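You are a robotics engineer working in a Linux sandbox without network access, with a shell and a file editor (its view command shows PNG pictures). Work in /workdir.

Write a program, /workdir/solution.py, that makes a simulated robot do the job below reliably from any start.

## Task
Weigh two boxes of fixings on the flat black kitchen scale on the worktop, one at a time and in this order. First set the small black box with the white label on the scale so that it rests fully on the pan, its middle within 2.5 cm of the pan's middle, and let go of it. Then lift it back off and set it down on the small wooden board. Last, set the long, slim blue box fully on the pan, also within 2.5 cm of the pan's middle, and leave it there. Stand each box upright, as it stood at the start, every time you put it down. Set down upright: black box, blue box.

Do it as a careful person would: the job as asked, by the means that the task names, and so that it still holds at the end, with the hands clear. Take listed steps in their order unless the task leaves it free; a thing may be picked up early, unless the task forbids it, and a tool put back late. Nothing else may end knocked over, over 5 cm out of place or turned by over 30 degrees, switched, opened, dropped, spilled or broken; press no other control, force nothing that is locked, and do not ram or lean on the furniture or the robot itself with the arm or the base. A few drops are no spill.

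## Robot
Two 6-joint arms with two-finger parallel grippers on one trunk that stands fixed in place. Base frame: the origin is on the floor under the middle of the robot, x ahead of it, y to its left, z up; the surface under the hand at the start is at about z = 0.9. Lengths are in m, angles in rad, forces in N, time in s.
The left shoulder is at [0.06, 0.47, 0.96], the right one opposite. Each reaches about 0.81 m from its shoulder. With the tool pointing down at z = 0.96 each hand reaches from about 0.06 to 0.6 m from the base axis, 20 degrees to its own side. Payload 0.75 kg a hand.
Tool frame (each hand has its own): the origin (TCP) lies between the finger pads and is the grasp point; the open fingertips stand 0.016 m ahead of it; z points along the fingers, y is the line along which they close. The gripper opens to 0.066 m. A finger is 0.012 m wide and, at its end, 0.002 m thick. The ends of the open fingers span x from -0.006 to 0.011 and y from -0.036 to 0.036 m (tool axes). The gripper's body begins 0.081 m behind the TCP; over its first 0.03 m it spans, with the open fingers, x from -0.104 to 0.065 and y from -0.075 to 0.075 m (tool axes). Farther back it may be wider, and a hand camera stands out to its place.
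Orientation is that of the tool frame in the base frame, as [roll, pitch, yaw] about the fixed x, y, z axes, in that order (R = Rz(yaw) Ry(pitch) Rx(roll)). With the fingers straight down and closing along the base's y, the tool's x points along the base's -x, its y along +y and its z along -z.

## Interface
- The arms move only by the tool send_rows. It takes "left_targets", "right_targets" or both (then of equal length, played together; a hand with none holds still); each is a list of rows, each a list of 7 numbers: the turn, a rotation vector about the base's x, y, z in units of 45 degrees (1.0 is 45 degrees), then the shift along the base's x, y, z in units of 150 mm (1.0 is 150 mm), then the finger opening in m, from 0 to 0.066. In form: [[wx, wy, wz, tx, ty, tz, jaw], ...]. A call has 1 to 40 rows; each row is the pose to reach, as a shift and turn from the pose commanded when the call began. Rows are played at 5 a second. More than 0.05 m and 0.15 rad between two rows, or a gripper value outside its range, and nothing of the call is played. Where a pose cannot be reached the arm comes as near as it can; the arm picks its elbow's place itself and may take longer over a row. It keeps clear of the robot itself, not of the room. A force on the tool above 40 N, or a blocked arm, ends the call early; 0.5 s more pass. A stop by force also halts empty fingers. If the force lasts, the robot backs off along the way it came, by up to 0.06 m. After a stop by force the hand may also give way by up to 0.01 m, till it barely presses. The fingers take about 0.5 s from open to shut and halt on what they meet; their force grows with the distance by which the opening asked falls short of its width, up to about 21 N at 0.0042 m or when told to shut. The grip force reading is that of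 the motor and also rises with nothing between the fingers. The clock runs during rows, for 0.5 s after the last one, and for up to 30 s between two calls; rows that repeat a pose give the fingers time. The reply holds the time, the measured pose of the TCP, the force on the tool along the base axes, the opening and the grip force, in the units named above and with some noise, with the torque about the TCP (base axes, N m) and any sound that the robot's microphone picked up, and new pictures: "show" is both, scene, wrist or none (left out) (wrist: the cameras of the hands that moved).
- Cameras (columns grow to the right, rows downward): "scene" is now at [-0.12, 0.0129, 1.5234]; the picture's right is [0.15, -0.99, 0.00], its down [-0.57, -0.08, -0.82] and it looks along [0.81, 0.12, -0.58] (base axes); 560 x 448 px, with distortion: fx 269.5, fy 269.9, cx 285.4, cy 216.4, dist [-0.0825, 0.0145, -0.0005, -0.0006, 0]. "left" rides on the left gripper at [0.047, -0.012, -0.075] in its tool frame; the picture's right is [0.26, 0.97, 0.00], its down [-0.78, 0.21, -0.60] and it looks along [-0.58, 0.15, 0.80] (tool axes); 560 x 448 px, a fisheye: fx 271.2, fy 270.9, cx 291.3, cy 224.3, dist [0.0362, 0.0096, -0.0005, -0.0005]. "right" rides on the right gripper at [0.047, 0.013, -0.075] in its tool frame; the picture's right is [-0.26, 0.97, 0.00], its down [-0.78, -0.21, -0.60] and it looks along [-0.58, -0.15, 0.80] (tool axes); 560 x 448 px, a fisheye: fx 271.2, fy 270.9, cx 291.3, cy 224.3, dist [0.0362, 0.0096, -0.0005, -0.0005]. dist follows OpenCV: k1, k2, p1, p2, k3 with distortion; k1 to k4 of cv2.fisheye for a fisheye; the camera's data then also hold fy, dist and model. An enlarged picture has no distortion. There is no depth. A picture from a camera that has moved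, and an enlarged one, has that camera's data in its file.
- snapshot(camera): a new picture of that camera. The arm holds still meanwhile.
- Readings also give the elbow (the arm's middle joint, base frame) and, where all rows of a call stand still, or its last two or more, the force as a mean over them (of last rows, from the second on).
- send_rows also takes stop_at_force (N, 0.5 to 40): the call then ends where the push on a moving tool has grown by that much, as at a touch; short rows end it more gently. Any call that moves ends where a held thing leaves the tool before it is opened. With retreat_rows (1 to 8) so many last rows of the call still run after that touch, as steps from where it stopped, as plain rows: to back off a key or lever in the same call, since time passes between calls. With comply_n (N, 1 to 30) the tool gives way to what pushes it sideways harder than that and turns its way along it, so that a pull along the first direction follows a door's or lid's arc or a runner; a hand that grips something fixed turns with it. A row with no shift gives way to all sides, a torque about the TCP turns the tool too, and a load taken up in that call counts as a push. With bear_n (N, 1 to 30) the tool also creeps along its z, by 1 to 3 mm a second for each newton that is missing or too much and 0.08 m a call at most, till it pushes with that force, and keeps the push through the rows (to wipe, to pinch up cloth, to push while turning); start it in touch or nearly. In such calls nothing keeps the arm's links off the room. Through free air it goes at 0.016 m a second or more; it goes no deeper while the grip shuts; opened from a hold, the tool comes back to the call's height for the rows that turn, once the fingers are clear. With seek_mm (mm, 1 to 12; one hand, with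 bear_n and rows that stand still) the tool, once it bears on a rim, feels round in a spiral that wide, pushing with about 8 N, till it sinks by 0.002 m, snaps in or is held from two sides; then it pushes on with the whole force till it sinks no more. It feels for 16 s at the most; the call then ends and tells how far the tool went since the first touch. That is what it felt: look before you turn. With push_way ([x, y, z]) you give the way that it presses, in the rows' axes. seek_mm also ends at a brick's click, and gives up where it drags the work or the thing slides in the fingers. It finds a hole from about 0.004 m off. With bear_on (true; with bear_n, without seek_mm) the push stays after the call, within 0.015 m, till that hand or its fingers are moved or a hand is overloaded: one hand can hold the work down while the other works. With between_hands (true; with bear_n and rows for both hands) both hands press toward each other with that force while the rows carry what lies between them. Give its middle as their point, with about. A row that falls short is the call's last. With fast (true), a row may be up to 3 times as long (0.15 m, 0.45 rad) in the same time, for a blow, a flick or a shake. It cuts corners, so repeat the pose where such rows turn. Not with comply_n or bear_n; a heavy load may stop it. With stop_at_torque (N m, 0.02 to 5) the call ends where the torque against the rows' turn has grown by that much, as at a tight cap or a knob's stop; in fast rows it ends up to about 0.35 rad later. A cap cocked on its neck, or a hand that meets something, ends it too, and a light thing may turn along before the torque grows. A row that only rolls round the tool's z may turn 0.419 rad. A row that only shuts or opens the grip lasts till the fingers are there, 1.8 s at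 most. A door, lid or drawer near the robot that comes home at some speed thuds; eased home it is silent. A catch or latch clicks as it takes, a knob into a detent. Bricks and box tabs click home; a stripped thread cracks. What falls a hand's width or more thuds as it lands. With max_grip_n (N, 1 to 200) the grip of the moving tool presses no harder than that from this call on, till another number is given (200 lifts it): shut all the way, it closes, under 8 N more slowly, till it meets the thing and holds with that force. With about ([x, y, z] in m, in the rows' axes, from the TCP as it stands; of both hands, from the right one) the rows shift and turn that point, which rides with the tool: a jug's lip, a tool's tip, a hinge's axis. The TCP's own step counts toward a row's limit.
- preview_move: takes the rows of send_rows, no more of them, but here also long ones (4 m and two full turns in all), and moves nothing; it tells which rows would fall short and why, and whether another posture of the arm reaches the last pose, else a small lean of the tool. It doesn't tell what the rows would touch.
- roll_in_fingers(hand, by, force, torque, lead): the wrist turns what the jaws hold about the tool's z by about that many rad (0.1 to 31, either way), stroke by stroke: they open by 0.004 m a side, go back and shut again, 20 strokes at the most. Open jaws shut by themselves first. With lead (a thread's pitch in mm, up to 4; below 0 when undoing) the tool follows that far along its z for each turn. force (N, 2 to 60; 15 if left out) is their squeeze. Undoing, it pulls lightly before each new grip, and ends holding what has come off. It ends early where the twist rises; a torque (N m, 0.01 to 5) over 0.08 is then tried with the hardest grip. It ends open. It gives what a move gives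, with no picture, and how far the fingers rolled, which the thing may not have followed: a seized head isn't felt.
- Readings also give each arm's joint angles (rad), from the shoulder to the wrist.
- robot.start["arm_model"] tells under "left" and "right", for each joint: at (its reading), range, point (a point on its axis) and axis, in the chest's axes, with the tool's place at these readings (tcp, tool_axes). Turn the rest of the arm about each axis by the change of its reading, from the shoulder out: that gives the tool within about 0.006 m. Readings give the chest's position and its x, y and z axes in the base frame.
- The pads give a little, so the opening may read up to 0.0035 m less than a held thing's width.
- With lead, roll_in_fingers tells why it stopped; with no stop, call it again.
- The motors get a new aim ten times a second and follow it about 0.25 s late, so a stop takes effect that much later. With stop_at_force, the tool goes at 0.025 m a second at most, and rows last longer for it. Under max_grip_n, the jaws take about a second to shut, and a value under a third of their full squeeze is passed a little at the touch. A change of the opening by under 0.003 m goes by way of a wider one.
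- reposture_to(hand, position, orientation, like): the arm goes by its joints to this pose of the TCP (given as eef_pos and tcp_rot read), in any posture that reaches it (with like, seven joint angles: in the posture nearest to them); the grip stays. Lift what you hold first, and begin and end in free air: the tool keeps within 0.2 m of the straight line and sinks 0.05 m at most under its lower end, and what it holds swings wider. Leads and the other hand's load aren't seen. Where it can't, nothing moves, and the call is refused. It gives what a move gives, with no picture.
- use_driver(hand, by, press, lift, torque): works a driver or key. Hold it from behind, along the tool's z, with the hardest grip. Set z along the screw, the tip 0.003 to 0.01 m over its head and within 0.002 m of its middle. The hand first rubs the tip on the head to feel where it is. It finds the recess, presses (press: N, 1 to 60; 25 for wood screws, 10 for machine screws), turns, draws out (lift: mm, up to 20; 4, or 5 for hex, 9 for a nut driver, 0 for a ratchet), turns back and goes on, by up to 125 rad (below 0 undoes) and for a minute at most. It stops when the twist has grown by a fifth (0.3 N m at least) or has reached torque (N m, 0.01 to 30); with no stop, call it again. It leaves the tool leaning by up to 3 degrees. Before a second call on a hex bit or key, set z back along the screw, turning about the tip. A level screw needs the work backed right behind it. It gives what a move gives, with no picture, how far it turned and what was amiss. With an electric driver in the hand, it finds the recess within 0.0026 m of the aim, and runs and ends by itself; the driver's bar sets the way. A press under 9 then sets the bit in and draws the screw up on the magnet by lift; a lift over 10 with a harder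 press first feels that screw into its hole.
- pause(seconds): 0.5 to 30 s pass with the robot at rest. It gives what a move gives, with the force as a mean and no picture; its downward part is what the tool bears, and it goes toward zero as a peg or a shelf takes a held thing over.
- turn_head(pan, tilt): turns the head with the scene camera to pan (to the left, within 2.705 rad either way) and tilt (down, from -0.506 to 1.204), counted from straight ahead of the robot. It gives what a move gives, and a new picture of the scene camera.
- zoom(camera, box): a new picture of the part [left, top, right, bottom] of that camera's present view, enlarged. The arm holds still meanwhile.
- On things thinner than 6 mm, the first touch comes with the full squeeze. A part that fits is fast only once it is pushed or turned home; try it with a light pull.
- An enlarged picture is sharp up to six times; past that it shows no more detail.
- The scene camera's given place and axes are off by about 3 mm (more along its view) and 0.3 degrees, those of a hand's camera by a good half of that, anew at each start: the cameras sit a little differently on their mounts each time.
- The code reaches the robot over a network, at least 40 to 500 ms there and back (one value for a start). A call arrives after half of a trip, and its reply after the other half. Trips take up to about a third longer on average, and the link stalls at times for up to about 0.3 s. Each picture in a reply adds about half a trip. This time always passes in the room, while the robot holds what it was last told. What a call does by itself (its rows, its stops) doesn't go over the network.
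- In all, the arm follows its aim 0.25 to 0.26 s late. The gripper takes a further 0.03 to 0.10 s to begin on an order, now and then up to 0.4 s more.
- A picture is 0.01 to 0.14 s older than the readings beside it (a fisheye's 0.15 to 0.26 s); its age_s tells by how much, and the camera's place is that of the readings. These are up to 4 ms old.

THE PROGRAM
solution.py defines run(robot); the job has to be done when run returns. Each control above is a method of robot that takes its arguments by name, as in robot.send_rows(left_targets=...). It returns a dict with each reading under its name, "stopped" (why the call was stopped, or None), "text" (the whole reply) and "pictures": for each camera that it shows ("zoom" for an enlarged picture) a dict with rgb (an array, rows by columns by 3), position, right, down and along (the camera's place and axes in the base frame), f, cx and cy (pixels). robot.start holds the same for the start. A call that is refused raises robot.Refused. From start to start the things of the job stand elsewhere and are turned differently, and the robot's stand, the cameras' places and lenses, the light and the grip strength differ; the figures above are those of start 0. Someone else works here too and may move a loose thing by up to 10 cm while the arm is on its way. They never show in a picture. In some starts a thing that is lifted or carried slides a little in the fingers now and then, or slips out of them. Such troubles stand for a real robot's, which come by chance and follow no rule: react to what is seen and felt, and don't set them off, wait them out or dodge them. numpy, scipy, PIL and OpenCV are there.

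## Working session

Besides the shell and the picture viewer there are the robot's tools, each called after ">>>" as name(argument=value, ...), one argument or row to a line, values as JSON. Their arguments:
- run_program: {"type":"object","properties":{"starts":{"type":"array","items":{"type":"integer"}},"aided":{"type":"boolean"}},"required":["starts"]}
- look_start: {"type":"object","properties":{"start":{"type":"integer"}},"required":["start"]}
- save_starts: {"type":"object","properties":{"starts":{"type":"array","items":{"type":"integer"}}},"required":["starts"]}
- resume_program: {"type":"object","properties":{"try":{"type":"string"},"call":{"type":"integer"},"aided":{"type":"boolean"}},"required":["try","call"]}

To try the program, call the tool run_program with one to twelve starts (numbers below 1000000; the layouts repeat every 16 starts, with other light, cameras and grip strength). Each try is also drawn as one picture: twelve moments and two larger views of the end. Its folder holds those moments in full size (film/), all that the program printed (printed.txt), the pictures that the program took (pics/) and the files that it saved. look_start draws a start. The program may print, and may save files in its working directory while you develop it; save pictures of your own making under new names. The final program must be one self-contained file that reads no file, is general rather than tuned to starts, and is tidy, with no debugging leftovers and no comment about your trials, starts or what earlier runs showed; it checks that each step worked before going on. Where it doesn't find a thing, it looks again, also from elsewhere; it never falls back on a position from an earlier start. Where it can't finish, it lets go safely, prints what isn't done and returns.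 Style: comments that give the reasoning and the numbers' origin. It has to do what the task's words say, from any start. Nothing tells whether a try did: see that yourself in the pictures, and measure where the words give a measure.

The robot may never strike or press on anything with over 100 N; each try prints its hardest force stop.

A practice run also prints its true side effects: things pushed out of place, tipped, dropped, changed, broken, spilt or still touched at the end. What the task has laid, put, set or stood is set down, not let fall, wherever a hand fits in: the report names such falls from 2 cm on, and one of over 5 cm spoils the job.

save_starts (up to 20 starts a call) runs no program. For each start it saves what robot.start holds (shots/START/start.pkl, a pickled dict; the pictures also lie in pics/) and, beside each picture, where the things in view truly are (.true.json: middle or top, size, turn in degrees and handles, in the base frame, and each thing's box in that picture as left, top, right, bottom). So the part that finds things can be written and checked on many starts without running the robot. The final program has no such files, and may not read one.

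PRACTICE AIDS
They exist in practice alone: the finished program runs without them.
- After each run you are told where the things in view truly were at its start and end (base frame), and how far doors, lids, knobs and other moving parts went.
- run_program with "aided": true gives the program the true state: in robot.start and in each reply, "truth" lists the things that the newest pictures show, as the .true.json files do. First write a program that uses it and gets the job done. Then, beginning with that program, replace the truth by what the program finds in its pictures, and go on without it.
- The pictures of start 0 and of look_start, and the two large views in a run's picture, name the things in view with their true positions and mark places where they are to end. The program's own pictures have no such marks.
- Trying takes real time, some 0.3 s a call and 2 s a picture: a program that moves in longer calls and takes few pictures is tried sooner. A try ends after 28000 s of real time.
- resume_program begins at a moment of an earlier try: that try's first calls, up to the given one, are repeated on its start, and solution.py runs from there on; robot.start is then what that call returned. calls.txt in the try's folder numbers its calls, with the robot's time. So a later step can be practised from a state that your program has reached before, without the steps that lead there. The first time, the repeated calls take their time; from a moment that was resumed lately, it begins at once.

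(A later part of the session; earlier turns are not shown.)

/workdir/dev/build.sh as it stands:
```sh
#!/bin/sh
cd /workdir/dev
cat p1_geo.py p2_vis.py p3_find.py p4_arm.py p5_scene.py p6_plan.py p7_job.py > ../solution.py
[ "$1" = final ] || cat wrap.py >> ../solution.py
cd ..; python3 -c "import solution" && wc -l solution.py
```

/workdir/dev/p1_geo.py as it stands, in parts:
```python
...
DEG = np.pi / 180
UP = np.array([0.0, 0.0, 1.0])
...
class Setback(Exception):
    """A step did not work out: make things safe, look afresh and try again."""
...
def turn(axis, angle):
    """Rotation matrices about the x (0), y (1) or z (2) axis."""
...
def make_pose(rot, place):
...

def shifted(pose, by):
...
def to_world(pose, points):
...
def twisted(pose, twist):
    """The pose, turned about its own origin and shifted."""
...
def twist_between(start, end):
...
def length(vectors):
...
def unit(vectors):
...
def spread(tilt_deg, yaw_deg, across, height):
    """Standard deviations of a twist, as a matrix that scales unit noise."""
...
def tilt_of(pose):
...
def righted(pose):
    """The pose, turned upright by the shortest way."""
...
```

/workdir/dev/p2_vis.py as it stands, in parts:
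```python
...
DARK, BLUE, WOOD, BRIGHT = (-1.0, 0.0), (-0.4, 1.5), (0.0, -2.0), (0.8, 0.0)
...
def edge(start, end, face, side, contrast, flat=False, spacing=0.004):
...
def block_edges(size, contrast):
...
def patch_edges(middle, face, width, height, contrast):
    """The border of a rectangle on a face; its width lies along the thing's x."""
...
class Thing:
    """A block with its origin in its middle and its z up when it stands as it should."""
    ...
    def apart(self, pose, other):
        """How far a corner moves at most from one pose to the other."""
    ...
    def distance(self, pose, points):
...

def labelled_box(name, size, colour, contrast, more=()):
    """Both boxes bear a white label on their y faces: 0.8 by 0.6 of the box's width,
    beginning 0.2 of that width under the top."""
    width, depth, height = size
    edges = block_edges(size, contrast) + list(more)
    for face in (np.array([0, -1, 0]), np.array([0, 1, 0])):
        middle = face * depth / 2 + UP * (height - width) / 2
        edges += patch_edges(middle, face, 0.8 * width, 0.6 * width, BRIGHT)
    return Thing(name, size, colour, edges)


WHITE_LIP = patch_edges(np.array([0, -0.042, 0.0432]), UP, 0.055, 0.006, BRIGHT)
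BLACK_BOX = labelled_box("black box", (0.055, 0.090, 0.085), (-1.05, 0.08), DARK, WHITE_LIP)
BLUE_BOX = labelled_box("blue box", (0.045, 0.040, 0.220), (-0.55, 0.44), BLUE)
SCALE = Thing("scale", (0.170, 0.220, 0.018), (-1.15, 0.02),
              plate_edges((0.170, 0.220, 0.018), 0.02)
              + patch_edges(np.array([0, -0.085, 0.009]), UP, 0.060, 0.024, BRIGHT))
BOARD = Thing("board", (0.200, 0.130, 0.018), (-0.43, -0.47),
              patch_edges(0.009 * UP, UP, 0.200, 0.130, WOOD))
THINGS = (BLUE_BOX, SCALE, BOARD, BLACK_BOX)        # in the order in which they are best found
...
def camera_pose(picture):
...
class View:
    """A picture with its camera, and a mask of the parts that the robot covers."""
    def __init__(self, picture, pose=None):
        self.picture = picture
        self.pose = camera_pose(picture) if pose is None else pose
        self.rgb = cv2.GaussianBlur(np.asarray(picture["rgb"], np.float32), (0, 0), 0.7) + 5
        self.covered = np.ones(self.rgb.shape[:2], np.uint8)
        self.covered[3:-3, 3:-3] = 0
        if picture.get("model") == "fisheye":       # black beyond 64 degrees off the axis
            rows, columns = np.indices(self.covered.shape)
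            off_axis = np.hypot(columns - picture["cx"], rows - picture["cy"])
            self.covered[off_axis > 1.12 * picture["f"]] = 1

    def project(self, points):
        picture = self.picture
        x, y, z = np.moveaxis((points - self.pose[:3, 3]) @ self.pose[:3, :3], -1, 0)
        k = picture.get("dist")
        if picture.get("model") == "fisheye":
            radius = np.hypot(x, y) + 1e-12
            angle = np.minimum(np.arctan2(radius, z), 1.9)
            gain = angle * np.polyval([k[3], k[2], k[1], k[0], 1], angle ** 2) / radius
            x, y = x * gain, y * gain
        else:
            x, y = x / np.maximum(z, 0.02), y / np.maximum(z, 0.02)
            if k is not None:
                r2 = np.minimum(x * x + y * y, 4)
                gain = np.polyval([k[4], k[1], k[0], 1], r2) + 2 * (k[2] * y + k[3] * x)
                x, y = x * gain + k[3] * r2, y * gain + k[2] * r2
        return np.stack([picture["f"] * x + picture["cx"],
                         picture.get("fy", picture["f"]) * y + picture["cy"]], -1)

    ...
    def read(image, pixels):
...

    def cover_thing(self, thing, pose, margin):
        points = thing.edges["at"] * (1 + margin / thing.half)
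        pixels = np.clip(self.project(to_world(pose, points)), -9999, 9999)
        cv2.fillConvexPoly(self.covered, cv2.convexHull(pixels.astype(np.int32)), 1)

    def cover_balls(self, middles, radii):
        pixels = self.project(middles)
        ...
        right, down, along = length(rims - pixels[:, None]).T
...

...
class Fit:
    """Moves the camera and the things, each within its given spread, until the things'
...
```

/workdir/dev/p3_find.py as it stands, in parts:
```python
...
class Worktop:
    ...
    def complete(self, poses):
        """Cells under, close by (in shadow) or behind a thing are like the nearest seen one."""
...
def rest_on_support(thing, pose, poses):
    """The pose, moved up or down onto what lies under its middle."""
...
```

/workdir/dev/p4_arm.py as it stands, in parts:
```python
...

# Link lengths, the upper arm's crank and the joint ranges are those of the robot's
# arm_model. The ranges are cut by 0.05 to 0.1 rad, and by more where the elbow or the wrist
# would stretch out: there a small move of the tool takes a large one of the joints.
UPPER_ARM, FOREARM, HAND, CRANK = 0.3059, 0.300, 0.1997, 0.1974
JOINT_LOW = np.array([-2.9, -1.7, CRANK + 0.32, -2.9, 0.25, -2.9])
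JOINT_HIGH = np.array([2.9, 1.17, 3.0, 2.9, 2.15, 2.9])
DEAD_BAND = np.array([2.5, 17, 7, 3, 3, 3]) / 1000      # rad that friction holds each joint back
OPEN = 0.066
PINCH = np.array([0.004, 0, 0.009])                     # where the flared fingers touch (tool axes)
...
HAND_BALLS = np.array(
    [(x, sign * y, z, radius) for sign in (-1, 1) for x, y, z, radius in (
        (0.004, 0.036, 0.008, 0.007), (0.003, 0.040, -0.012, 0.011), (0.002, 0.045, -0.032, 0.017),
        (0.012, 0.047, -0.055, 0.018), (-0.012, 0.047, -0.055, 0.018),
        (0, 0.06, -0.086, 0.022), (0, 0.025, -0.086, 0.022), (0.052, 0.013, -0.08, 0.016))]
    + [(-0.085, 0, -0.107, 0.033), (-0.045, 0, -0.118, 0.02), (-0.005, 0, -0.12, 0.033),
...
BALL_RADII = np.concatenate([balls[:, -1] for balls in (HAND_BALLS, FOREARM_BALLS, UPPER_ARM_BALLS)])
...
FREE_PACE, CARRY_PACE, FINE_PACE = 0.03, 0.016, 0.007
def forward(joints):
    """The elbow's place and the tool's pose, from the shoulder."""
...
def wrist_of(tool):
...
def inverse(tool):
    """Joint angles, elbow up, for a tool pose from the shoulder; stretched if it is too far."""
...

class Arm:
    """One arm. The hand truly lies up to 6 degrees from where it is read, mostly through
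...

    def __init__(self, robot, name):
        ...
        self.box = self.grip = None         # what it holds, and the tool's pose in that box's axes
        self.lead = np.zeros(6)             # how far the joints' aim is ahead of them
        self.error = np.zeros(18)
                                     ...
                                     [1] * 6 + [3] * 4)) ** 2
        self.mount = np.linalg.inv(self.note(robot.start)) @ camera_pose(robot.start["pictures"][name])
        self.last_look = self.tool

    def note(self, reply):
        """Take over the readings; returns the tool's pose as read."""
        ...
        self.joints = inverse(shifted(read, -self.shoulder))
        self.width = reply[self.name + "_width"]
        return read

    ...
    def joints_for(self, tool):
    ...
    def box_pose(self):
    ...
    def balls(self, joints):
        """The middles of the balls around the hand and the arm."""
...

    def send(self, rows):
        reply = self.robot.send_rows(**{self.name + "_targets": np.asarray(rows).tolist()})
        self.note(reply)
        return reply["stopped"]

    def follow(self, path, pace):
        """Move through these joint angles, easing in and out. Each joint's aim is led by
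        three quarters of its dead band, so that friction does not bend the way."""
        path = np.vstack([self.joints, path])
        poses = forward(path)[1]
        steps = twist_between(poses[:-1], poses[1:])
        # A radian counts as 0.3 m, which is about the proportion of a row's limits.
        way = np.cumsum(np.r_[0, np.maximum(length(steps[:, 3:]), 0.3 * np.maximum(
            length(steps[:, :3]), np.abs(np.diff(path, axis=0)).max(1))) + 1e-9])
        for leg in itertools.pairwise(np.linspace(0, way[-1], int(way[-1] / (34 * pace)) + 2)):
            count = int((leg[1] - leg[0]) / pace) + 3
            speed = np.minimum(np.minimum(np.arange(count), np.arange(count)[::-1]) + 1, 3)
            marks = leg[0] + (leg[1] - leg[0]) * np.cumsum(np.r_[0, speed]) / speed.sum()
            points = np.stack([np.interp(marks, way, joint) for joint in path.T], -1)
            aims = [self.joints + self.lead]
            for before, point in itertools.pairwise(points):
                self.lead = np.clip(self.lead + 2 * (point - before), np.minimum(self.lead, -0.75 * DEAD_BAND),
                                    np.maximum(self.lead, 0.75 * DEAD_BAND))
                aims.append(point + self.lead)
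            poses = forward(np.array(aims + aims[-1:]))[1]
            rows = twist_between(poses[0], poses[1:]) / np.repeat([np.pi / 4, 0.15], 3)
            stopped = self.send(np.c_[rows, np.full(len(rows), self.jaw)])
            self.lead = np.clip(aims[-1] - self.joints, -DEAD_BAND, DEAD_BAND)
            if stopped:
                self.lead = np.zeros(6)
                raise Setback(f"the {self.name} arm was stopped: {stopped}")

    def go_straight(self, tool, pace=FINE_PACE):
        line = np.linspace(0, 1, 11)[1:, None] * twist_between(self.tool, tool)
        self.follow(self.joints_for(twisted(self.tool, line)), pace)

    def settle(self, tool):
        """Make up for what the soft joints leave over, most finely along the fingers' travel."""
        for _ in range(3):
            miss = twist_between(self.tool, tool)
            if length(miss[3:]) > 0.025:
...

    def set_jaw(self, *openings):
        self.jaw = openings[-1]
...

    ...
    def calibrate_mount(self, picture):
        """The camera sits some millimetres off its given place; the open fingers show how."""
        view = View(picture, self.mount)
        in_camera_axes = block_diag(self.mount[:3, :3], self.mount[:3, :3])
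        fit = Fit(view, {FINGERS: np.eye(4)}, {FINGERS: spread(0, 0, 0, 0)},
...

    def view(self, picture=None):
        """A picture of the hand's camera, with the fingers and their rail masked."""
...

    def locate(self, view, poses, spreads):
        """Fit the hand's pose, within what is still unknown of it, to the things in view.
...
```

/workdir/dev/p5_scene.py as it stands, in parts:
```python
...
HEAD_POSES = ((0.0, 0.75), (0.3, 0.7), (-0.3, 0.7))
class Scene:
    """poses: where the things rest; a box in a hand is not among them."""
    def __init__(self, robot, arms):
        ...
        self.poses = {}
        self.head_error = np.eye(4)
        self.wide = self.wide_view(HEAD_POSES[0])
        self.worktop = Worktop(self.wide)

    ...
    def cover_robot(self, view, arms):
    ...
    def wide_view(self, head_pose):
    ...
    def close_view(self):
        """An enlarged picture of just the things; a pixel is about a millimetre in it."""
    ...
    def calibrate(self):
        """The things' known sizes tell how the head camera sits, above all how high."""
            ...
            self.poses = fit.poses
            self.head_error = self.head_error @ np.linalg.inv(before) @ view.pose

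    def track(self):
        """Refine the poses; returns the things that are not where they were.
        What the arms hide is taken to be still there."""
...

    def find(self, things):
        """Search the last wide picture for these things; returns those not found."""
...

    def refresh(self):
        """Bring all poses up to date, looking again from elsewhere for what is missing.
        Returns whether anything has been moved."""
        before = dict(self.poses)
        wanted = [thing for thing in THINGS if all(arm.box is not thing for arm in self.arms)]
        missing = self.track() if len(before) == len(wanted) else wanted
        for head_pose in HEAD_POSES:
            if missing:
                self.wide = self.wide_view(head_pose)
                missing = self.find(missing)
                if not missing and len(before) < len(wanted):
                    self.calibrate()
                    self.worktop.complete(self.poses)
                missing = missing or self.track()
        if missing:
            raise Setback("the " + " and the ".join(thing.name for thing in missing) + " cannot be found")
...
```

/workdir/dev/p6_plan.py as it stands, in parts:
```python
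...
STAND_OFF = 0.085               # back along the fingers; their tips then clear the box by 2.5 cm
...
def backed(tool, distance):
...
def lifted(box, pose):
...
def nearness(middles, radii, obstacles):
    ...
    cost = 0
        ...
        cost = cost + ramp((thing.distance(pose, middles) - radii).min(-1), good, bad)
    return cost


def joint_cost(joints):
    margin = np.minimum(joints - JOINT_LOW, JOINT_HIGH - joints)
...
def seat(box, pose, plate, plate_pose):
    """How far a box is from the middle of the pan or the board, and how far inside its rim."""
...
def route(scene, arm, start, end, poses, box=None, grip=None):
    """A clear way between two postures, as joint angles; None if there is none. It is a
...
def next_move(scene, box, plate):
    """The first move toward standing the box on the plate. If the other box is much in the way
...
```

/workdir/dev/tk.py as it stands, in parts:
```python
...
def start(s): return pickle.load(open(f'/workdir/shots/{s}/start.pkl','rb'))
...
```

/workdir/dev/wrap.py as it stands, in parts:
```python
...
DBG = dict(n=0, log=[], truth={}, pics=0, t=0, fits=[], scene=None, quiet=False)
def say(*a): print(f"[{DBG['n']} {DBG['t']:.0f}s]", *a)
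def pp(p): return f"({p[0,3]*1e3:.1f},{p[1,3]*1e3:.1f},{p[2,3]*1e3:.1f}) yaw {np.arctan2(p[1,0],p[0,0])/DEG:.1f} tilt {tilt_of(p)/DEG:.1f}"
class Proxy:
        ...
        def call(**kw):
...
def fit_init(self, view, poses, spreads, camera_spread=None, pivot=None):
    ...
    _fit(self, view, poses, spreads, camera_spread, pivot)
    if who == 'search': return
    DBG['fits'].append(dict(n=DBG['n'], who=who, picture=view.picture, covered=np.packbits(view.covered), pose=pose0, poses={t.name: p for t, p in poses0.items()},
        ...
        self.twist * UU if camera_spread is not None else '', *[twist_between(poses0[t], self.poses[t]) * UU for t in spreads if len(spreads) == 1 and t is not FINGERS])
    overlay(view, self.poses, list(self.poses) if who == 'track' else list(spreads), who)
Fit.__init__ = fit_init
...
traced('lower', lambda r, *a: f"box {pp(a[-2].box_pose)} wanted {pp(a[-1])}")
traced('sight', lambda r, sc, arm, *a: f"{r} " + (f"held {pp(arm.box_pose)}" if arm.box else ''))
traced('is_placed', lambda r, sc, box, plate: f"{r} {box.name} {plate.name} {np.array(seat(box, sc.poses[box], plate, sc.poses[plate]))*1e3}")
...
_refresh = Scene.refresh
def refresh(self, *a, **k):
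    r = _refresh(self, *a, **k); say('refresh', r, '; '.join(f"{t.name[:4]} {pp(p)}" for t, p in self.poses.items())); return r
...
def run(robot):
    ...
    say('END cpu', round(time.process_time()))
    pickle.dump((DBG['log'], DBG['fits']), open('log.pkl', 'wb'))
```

View /workdir/runs/007_start1/film.png

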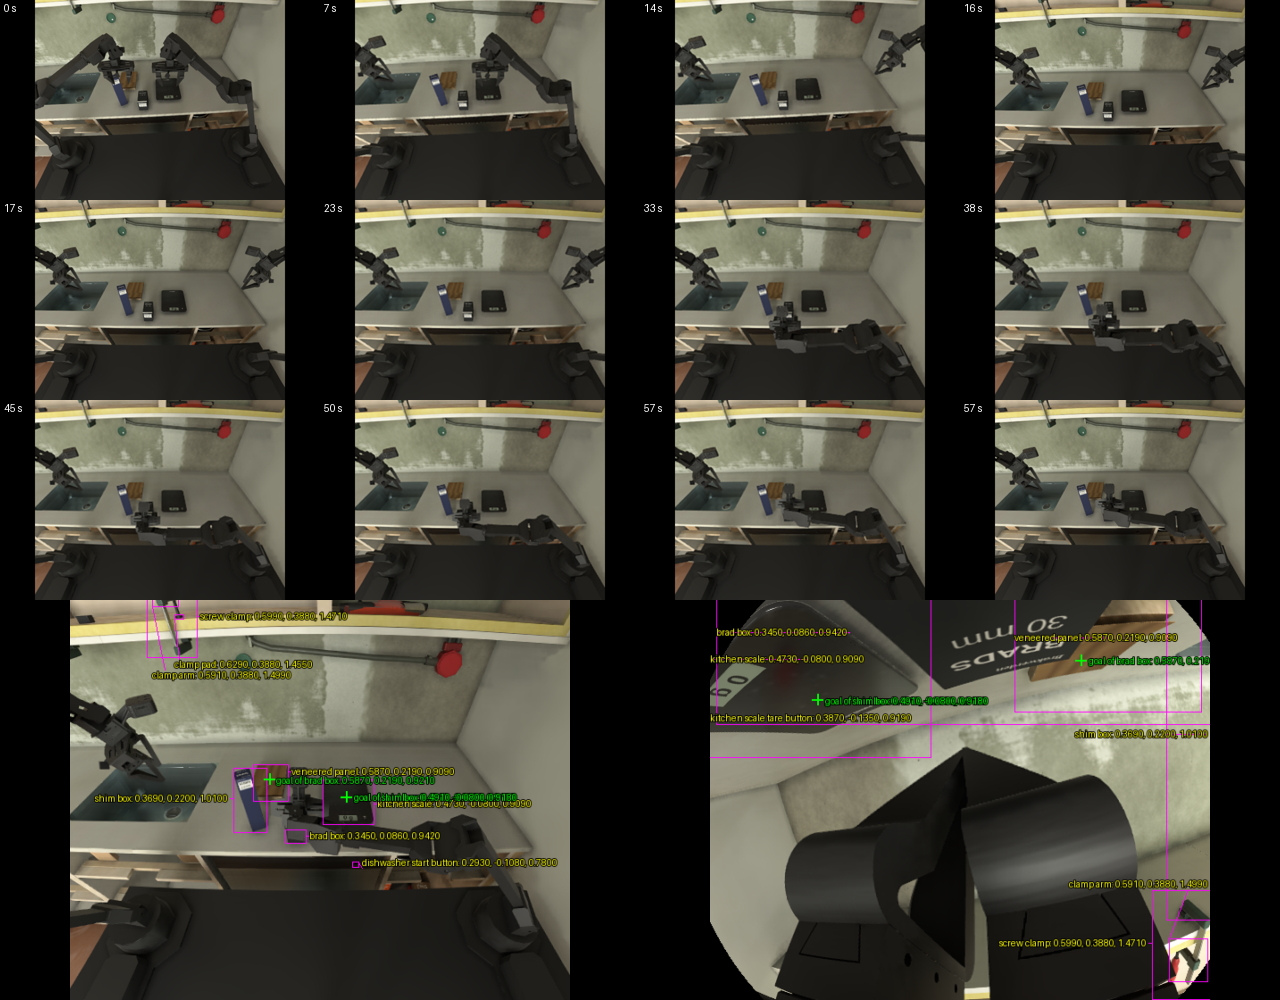

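```bash
cd /workdir/dev; 
cat > ed.py <<'E'
def sub(f,a,b,n=1):
    f='/workdir/dev/'+f; s=open(f).read(); assert s.count(a)>=1,('missing',a[:60]); assert n==0 or s.count(a)==n,('many',a[:60]); open(f,'w').write(s.replace(a,b))
def between(f,a,b,new):
    f='/workdir/dev/'+f; s=open(f).read(); i=s.index(a); j=s.index(b,i+1) if b else len(s); open(f,'w').write(s[:i]+new+s[j:])
E
python3 - <<'E'
from ed import *
between('p2_vis.py','def labelled_box','BLACK_BOX =','''def labelled_box(name, size, colour, contrast, lip=()):
    """Both boxes bear a white label on their y faces: 0.815 by 0.607 of the box's width,
    with its middle 0.527 of that width under the top. A lip takes the place of a top edge."""
    width, depth, height = size
    edges = block_edges(size, contrast)
    if lip:
        edges = [*lip, *(line for line in edges if (line["face"][0] + line["side"][0]) @ [0, -1, 1] < 2)]
    for face in (np.array([0, -1, 0]), np.array([0, 1, 0])):
        middle = face * depth / 2 + UP * (height / 2 - 0.527 * width)
        edges += patch_edges(middle, face, 0.815 * width, 0.607 * width, BRIGHT)
    return Thing(name, size, colour, edges)


WHITE_LIP = [edge([-0.027, y, z], [0.027, y, z], face, side, BRIGHT, True) for y, z, face, side in (
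    (-0.045, 0.0418, [0, -0.9, 0.43], [0, -0.43, -0.9]), (-0.0395, 0.0429, UP, [0, 1, 0]))]
''')
between('p2_vis.py','    def cover_thing','    def cover_balls','''    def cover_thing(self, thing, pose, margin, covered=1):
        points = thing.edges["at"] * (1 + margin / thing.half)
        pixels = np.clip(self.project(to_world(pose, points)), -9999, 9999)
        cv2.fillConvexPoly(self.covered, cv2.convexHull(pixels.astype(np.int32)), covered)
        self.covered |= self.border

''')
between('p2_vis.py','        self.covered = np.ones','    def project','''        self.border = np.ones(self.rgb.shape[:2], np.uint8)
        self.border[3:-3, 3:-3] = 0
        if picture.get("model") == "fisheye":       # black beyond 64 degrees off the axis
            rows, columns = np.indices(self.border.shape)
            off_axis = np.hypot(columns - picture["cx"], rows - picture["cy"])
            self.border[off_axis > 1.12 * picture["f"]] = 1
        self.covered = self.border.copy()

''')
between('p4_arm.py','# Link lengths','OPEN =','''# Link lengths, the upper arm's crank and the joint ranges are those of the robot's
# arm_model. The ranges are cut by 0.05 to 0.1 rad, and by more where the wrist or the elbow
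# would stretch out: with the elbow under 0.7 rad, friction alone reads as a force of 40 N.
UPPER_ARM, FOREARM, HAND, CRANK = 0.3059, 0.300, 0.1997, 0.1974
JOINT_LOW = np.array([-2.9, -1.7, 0.68, -2.9, 0.25, -2.9])
JOINT_HIGH = np.array([2.9, 1.17, 3.0, 2.9, 2.15, 2.9])
DEAD_BAND = np.array([3, 19, 10, 5, 5, 4]) / 1000       # rad that friction holds each joint back
''')
between('p4_arm.py','    def send(','    def set_jaw','''    def send(self, rows):
        reply = self.robot.send_rows(**{self.name + "_targets": np.asarray(rows).tolist()})
        self.note(reply)
        return reply["stopped"]

    def play(self, points):
        """One call through these joint angles, a row for each but the first. Each joint's aim
        is led by most of its dead band, so that friction does not bend the way."""
        aims = [self.joints + self.lead]
        for before, point in itertools.pairwise(points):
            self.lead = np.clip(self.lead + 4 * (point - before), np.minimum(self.lead, -0.8 * DEAD_BAND),
                                np.maximum(self.lead, 0.8 * DEAD_BAND))
            aims.append(point + self.lead)
        poses = forward(np.array(aims + aims[-1:]))[1]
        rows = twist_between(poses[0], poses[1:]) / np.repeat([np.pi / 4, 0.15], 3)
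        stopped = self.send(np.c_[rows, np.full(len(rows), self.jaw)])
        self.lead = np.clip(aims[-1] - self.joints, -DEAD_BAND, DEAD_BAND) * (not stopped)
        return stopped

    def follow(self, path, pace):
        """Move through these joint angles, easing in and out of each call."""
        path, stops = np.asarray(path), 0
        while len(path):
            path = np.vstack([self.joints, path])
            way = way_along(path)
            leg = way[-1] / np.ceil(way[-1] / (34 * pace))      # a call takes 40 rows at most
            count = int(leg / pace) + 3
            speed = np.minimum(np.minimum(np.arange(count), np.arange(count)[::-1]) + 1, 3)
            marks = leg * np.cumsum(np.r_[0, speed]) / speed.sum()
            stopped = self.play(np.stack([np.interp(marks, way, joint) for joint in path.T], -1))
            if self.box and not self.holds():
                raise Setback(f"the {self.box.name} slipped out of the fingers")
            if stopped:
                # Friction in a stretched arm reads as a force along it; anything else is a touch.
                stops += 1
                across = np.cross(self.force, unit(wrist_of(forward(self.joints)[1])))
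                if stops > 3 or self.joints[2] > 1.1 or length(across) > 18:
                    raise Setback(f"the {self.name} arm was {stopped}")
                leg = min(way[length(path - self.joints).argmin()], way[-2])
            path = path[way > leg + 1e-10]

    def go_straight(self, tool, pace=FINE_PACE):
        line = np.linspace(0, 1, 11)[1:, None] * twist_between(self.tool, tool)
        self.follow(self.joints_for(twisted(self.tool, line)), pace)

    def settle(self, tool):
        """Make up for what the soft joints leave over: to a millimetre along the fingers'
        travel, but only roughly otherwise, as friction is worth a centimetre in height."""
        for _ in range(3):
            miss = twist_between(self.tool, tool)
            sideways = miss[3:] @ tool[:3, 1]
            if length(miss[3:]) > 0.025:
                raise Setback(f"something holds the {self.name} arm back")
            if length(miss[3:]) > 0.007 or length(miss[:3]) > 1.5 * DEG:
                self.go_straight(tool)
            elif abs(sideways) > 0.0012:
                self.go_straight(shifted(self.tool, sideways * tool[:3, 1]))

    def holds(self):
        return self.width > 2 * self.box.half.min() - 0.006

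''')
sub('p4_arm.py','''        self.width = reply[self.name + "_width"]
''','''        self.width, self.force = reply[self.name + "_width"], np.array(reply[self.name + "_ft_force"])
''')
sub('p4_arm.py','''class Arm:''','''def way_along(path):
    """The running length of a path of joint angles. A radian counts as 0.3 m, which is about
    the proportion of a row's limits."""
    poses = forward(path)[1]
    steps = twist_between(poses[:-1], poses[1:])
    turning = np.maximum(length(steps[:, :3]), np.abs(np.diff(path, axis=0)).max(1))
    return np.cumsum(np.r_[0, np.maximum(length(steps[:, 3:]), 0.3 * turning) + 1e-9])


class Arm:''')
sub('p4_arm.py','''        self.mount = np.linalg.inv(self.note(robot.start)) @ camera_pose(robot.start["pictures"][name])
''','''        self.given_mount = np.linalg.inv(self.note(robot.start)) @ camera_pose(robot.start["pictures"][name])
        self.mount = self.given_mount
''')
between('p4_arm.py','    def view(','        view = View(picture, self.mount)\n        for sign','''    def view(self):
        """A new picture of the hand's camera, with the fingers and their rail masked."""
        picture = self.robot.snapshot(camera=self.name)["pictures"][self.name]
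        self.joints = inverse(shifted(camera_pose(picture) @ np.linalg.inv(self.given_mount), -self.shoulder))
''')
between('p5_scene.py','    def track(','    def find(','''    def compare(self):
        """For each thing that the arms leave in view: its pose now, or None if it is not
        within some centimetres of where it was."""
        view, poses = self.close_view(), {}
        for thing in self.poses:
            near, far = (Fit(view, self.poses, {thing: spread(0, yaw, across, 0)})
                         for yaw, across in ((2, 0.003), (6, 0.015)))
            fit = far if far.share(thing) > near.share(thing) + 0.12 and far.found[thing] > near.found[thing] else near
            if near.seen[thing] > 0.12 * view.picture["f"]:     # about 0.1 m of edge
                poses[thing] = fit.poses[thing] if fit.share(thing) > 0.55 else None
        return poses

    def disturbed(self):
        """Has someone moved a thing?"""
        return any(pose is None or thing.apart(pose, self.poses[thing]) > 0.012
                   for thing, pose in self.compare().items())

    def track(self):
        """Refine the poses; returns the things that have to be searched for."""
        poses = self.compare()
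        self.poses.update({thing: pose for thing, pose in poses.items() if pose is not None})
        return [thing for thing in THINGS if thing in poses and poses[thing] is None]

''')
between('p5_scene.py','    def refresh(',None,'''    def refresh(self):
        """Bring all poses up to date, looking again from elsewhere for what is missing."""
        missing = self.track() if self.calibrated else THINGS
        for head_pose in HEAD_POSES:
            if missing:
                self.wide = self.wide_view(head_pose)
                missing = self.find(missing)
                if not missing and not self.calibrated:
                    self.calibrate()
                missing = missing or self.track()
        if missing:
            raise Setback("the " + " and the ".join(thing.name for thing in missing) + " cannot be found")


''')
sub('p5_scene.py','''np.linalg.inv(before) @ view.pose
''','''np.linalg.inv(before) @ view.pose
        self.worktop.complete(self.poses)
        self.calibrated = True
''')
sub('p5_scene.py','''        self.head_error = np.eye(4)
''','''        self.head_error, self.calibrated = np.eye(4), False
''')
sub('p6_plan.py','''    return cost


def stand(''','''    # The more the hand leans, the lower its camera hangs beside a box that slips out.
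    return cost + 0.1 * (1 + grips[:, None, 2, 2])


def stand(''')
E
cat > p7_job.py <<'E'
# ---------------------------------------------------------------------------
# Handling the boxes
# ---------------------------------------------------------------------------

OVERHEAD_Z = 1.165      # 2.5 cm over the top of the blue box when it stands on the scale


def park_posture(arm):
    """High and to the side, out of the head camera's way, with the hand's camera on the things."""
    tool = make_pose(turn(2, -arm.side * 55 * DEG) @ turn(1, 155 * DEG), [0.30, 0.38 * arm.side, 1.19])
    return inverse(shifted(tool, -arm.shoulder))


def overhead(arm, joints):
    """The posture, raised at the shoulder until the whole hand is higher than all the things."""
    raised = joints - np.outer(np.arange(0, 0.8, 0.02), np.eye(6)[1])
    lowest = (arm.balls(raised)[..., 2] - BALL_RADII)[:, :len(HAND_BALLS)].min(1)
    return raised[np.minimum(lowest, OVERHEAD_Z).argmax()]


def leave_start(arm):
    """The fingertips start as low as the tall box's top, so they rise first, and fold in
    a little, as the arm may be stretched."""
    inward = unit((arm.shoulder - arm.tool[:3, 3]) * [1, 1, 0])
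    arm.go_straight(shifted(arm.tool, 0.045 * (UP + inward)), CARRY_PACE)
    arm.follow(np.linspace(arm.joints, park_posture(arm), 12), FREE_PACE)


def travel(scene, arm, joints):
    way = route(scene, arm, arm.joints, joints, scene.poses, arm.box, arm.grip)
    if way is None:
        raise Setback(f"the {arm.name} arm has no clear way")
    arm.follow(way, CARRY_PACE if arm.box else FREE_PACE)
    return way


def park(scene, arm):
    """Up first, then across: a thing that has been moved meanwhile is not hit that way."""
    for joints in (overhead(arm, arm.joints), park_posture(arm)):
        if length(joints - arm.joints) > 0.06:
            way = route(scene, arm, arm.joints, joints, scene.poses)
            arm.follow(np.linspace(arm.joints, joints, 12) if way is None else way, FREE_PACE)


def sight(scene, arm, target=None, view=None):
    """Look with the hand's camera to learn where the hand truly is among the things.
    Returns the target's pose, or None if it is in view and not where it was expected."""
    view = scene.cover_robot(view or arm.view(), [other for other in scene.arms if other is not arm])
    if arm.box:
        view.cover_thing(arm.box, arm.box_pose, 0.002)
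    fit = arm.locate(view, scene.poses, dict.fromkeys(scene.poses, spread(0, 1, 0.002, 0)))
    if target is None or (fit.seen[target] > 100 and min(fit.share(target), fit.share(*scene.poses)) <= 0.55):
        return None
    return fit.poses[target]


def pick(scene, arm, box, grip):
    stand_off = arm.joints_for(backed(scene.poses[box] @ grip, STAND_OFF))
    for joints in (overhead(arm, stand_off), stand_off):
        travel(scene, arm, joints)
        if scene.disturbed():
            raise Setback("something has been moved")

    # The last stop outside the box has the fingertips 8 mm before it. From there on the open
    # fingers have only 5 mm to spare on each side of the black box, so the aim is checked twice more.
    distances = np.arange(0, STAND_OFF, 0.002)
    tips = to_world(grip, np.outer(0.016 - distances, UP))
    mouth = distances[box.distance(np.eye(4), tips) < 0.008].max()
    for here, there in itertools.pairwise((STAND_OFF, mouth, mouth / 2, 0)):
        pose = sight(scene, arm, box)
        if pose is None:
            raise Setback(f"the {box.name} is not where it was")
        if here < STAND_OFF:
            arm.settle(backed(pose @ grip, here))
        arm.depth = STAND_OFF - there
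        arm.go_straight(backed(pose @ grip, there))
    arm.settle(pose @ grip)

    width = 2 * np.abs(grip[:3, 1]) @ box.half
    arm.set_jaw(*np.arange(OPEN - 0.005, width - 0.008, -0.005), 0)
    if abs(arm.width - width) > 0.005:      # the pads give by up to 3.5 mm
        raise Setback(f"the fingers did not close on the {box.name}")
    # Closing has centred the box between the fingers and squared it to them.
    off = twist_between(np.eye(4), np.linalg.inv(pose @ grip) @ arm.tool)
    arm.box, arm.grip, arm.depth = box, grip @ twisted(np.eye(4), off * [0, 1, 0, 1, 0, 1]), 0
    del scene.poses[box]


def check_hold(arm):
    """See how the box sits in the fingers: it can slide and swing only between their faces.
    Returns the picture."""
    view, axes = arm.view(), arm.tool[:3, :3]
    view.cover_thing(arm.box, arm.box_pose, -0.002, covered=0)      # it is nearer than the fingertips
    play = block_diag(axes, axes) @ np.diag([0.7 * DEG, 3 * DEG, 0.7 * DEG, 0.004, 0.0007, 0.004])
    from_pinch = arm.box_pose[:3, 3] - to_world(arm.tool, PINCH[None])[0]
    play[3:] += np.cross(play[:3].T, from_pinch).T
    fit = Fit(view, {arm.box: arm.box_pose}, {arm.box: play})
    if fit.share(arm.box) > 0.45:
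        arm.grip = np.linalg.inv(fit.poses[arm.box]) @ arm.tool
    return view


def lower(arm, end):
    """Bring the held box down on its place, the last bit in steps of 5 mm, until the arm no
    longer follows. The force reading is too full of friction to tell the touch."""
    tool = end @ arm.grip
    arm.go_straight(shifted(tool, 0.014 * UP))
    height, pressed = arm.tool[2, 3] - tool[2, 3], 0
    # A stall above the expected height is more likely friction, which yields within 2 cm.
    while pressed < (0.008 if height < 0.004 else 0.02):
        if height < -0.015:
            raise Setback(f"the {arm.box.name} found nothing to stand on")
        arm.go_straight(shifted(tool, (height - 0.005) * UP))
        sunk, height = height - (arm.tool[2, 3] - tool[2, 3]), arm.tool[2, 3] - tool[2, 3]
        pressed = pressed + 0.005 - sunk if sunk < 0.0025 else 0


def let_go(scene, arm):
    """Open slowly, and draw the fingers straight back off the box."""
    if arm.box:
        scene.poses[arm.box] = rest_on_support(arm.box, righted(arm.box_pose), scene.poses)
        arm.box, arm.grip, arm.depth = None, None, STAND_OFF
    tool = arm.tool
    arm.set_jaw(*np.arange(arm.width + 0.002, OPEN - 0.004, 0.005), OPEN)
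    depth, arm.depth = arm.depth, 0
    for share in (0.25, 0.55, 1):
        arm.go_straight(backed(tool, share * depth))


def carry_out(scene, move, plate):
    """One pick and place. plate: where the box is to end up, or None if it is only set aside."""
    arm, box, grip, _, end = move
    pick(scene, arm, box, grip)
    arm.go_straight(lifted(box, arm.box_pose) @ arm.grip)
    check_hold(arm)
    for arrived in (False, True, True, True, True):
        if scene.disturbed():
            scene.refresh()
            end = next_move(scene, box, plate or SCALE).end
        elif arrived:
            break
        travel(scene, arm, arm.joints_for(lifted(box, end) @ arm.grip))
        sight(scene, arm, view=check_hold(arm))
    lower(arm, end)
    let_go(scene, arm)
    park(scene, arm)


def make_safe(scene):
    for arm in scene.arms:
        if arm.box and arm.holds():
            raise RuntimeError("still holding")
        if arm.box:
            scene.poses[arm.box] = rest_on_support(arm.box, righted(arm.box_pose), scene.poses)
            arm.box = arm.grip = None
            arm.follow([overhead(arm, arm.joints)], CARRY_PACE)
            arm.set_jaw(OPEN)
        elif arm.depth:
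            let_go(scene, arm)
        park(scene, arm)


def is_placed(scene, box, plate):
    """Upright and wholly on the pan or the board; on the pan also within 2 cm of its middle,
    which leaves 5 mm of the task's measure for the error of seeing it."""
    off, inside = seat(box, scene.poses[box], plate, scene.poses[plate])
    return tilt_of(scene.poses[box]) < 5 * DEG and inside > 0.001 and (plate is BOARD or off < 0.02)


def bring(scene, box, plate):
    for _ in range(8):
        try:
            move = next_move(scene, box, plate)
            carry_out(scene, move, plate if move.box is box else None)
            scene.refresh()
            if is_placed(scene, box, plate):
                return
        except Setback:
            make_safe(scene)
            scene.refresh()
    raise RuntimeError("gave up")


def run(robot):
    arms = [Arm(robot, name) for name in ("left", "right")]
    for arm in arms:
        arm.calibrate_mount(robot.start["pictures"][arm.name])
        leave_start(arm)
    scene = Scene(robot, arms)
    scene.refresh()
    for arm in arms:
        sight(scene, arm)
    for box, plate in ((BLACK_BOX, SCALE), (BLACK_BOX, BOARD), (BLUE_BOX, SCALE)):
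        bring(scene, box, plate)
E
python3 - <<'E'
from ed import *
sub('p4_arm.py','''        self.lead = np.zeros(6) ''','''        self.depth = 0                      # how far the open fingers have gone in toward a box
        self.lead = np.zeros(6) ''')
sub('wrap.py',"if who == 'search': return","if who == '<genexpr>': who = sys._getframe(2).f_code.co_name\n    if who == 'search': return\n    if who == 'compare' and list(spreads.values())[0][3, 3] > .01 and self.strain < .5: return")
sub('wrap.py',"who == 'track'","who == 'compare'")
sub('wrap.py','''f"{r} " + (f"held''','''f"{r is not None and pp(r)} " + (f"held''')
sub('wrap.py','''def say(*a): print(f"[{DBG['n']} {DBG['t']:.0f}s]", *a)''','''LINES = []
def say(*a): LINES.append(f"[{DBG['n']} {DBG['t']:.0f}s] " + ' '.join(map(str, a)))''')
sub('wrap.py','''    pickle.dump(''','''    open('trace.txt', 'w').write('\\n'.join(LINES) + '\\n')
    for l in LINES:
        if any(k in l for k in ('SETBACK', 'STOPPED', 'is_placed', 'SOUND')): print(l[:130])
    pickle.dump(''')
E
./build.sh
```

```text
1386 solution.py
```

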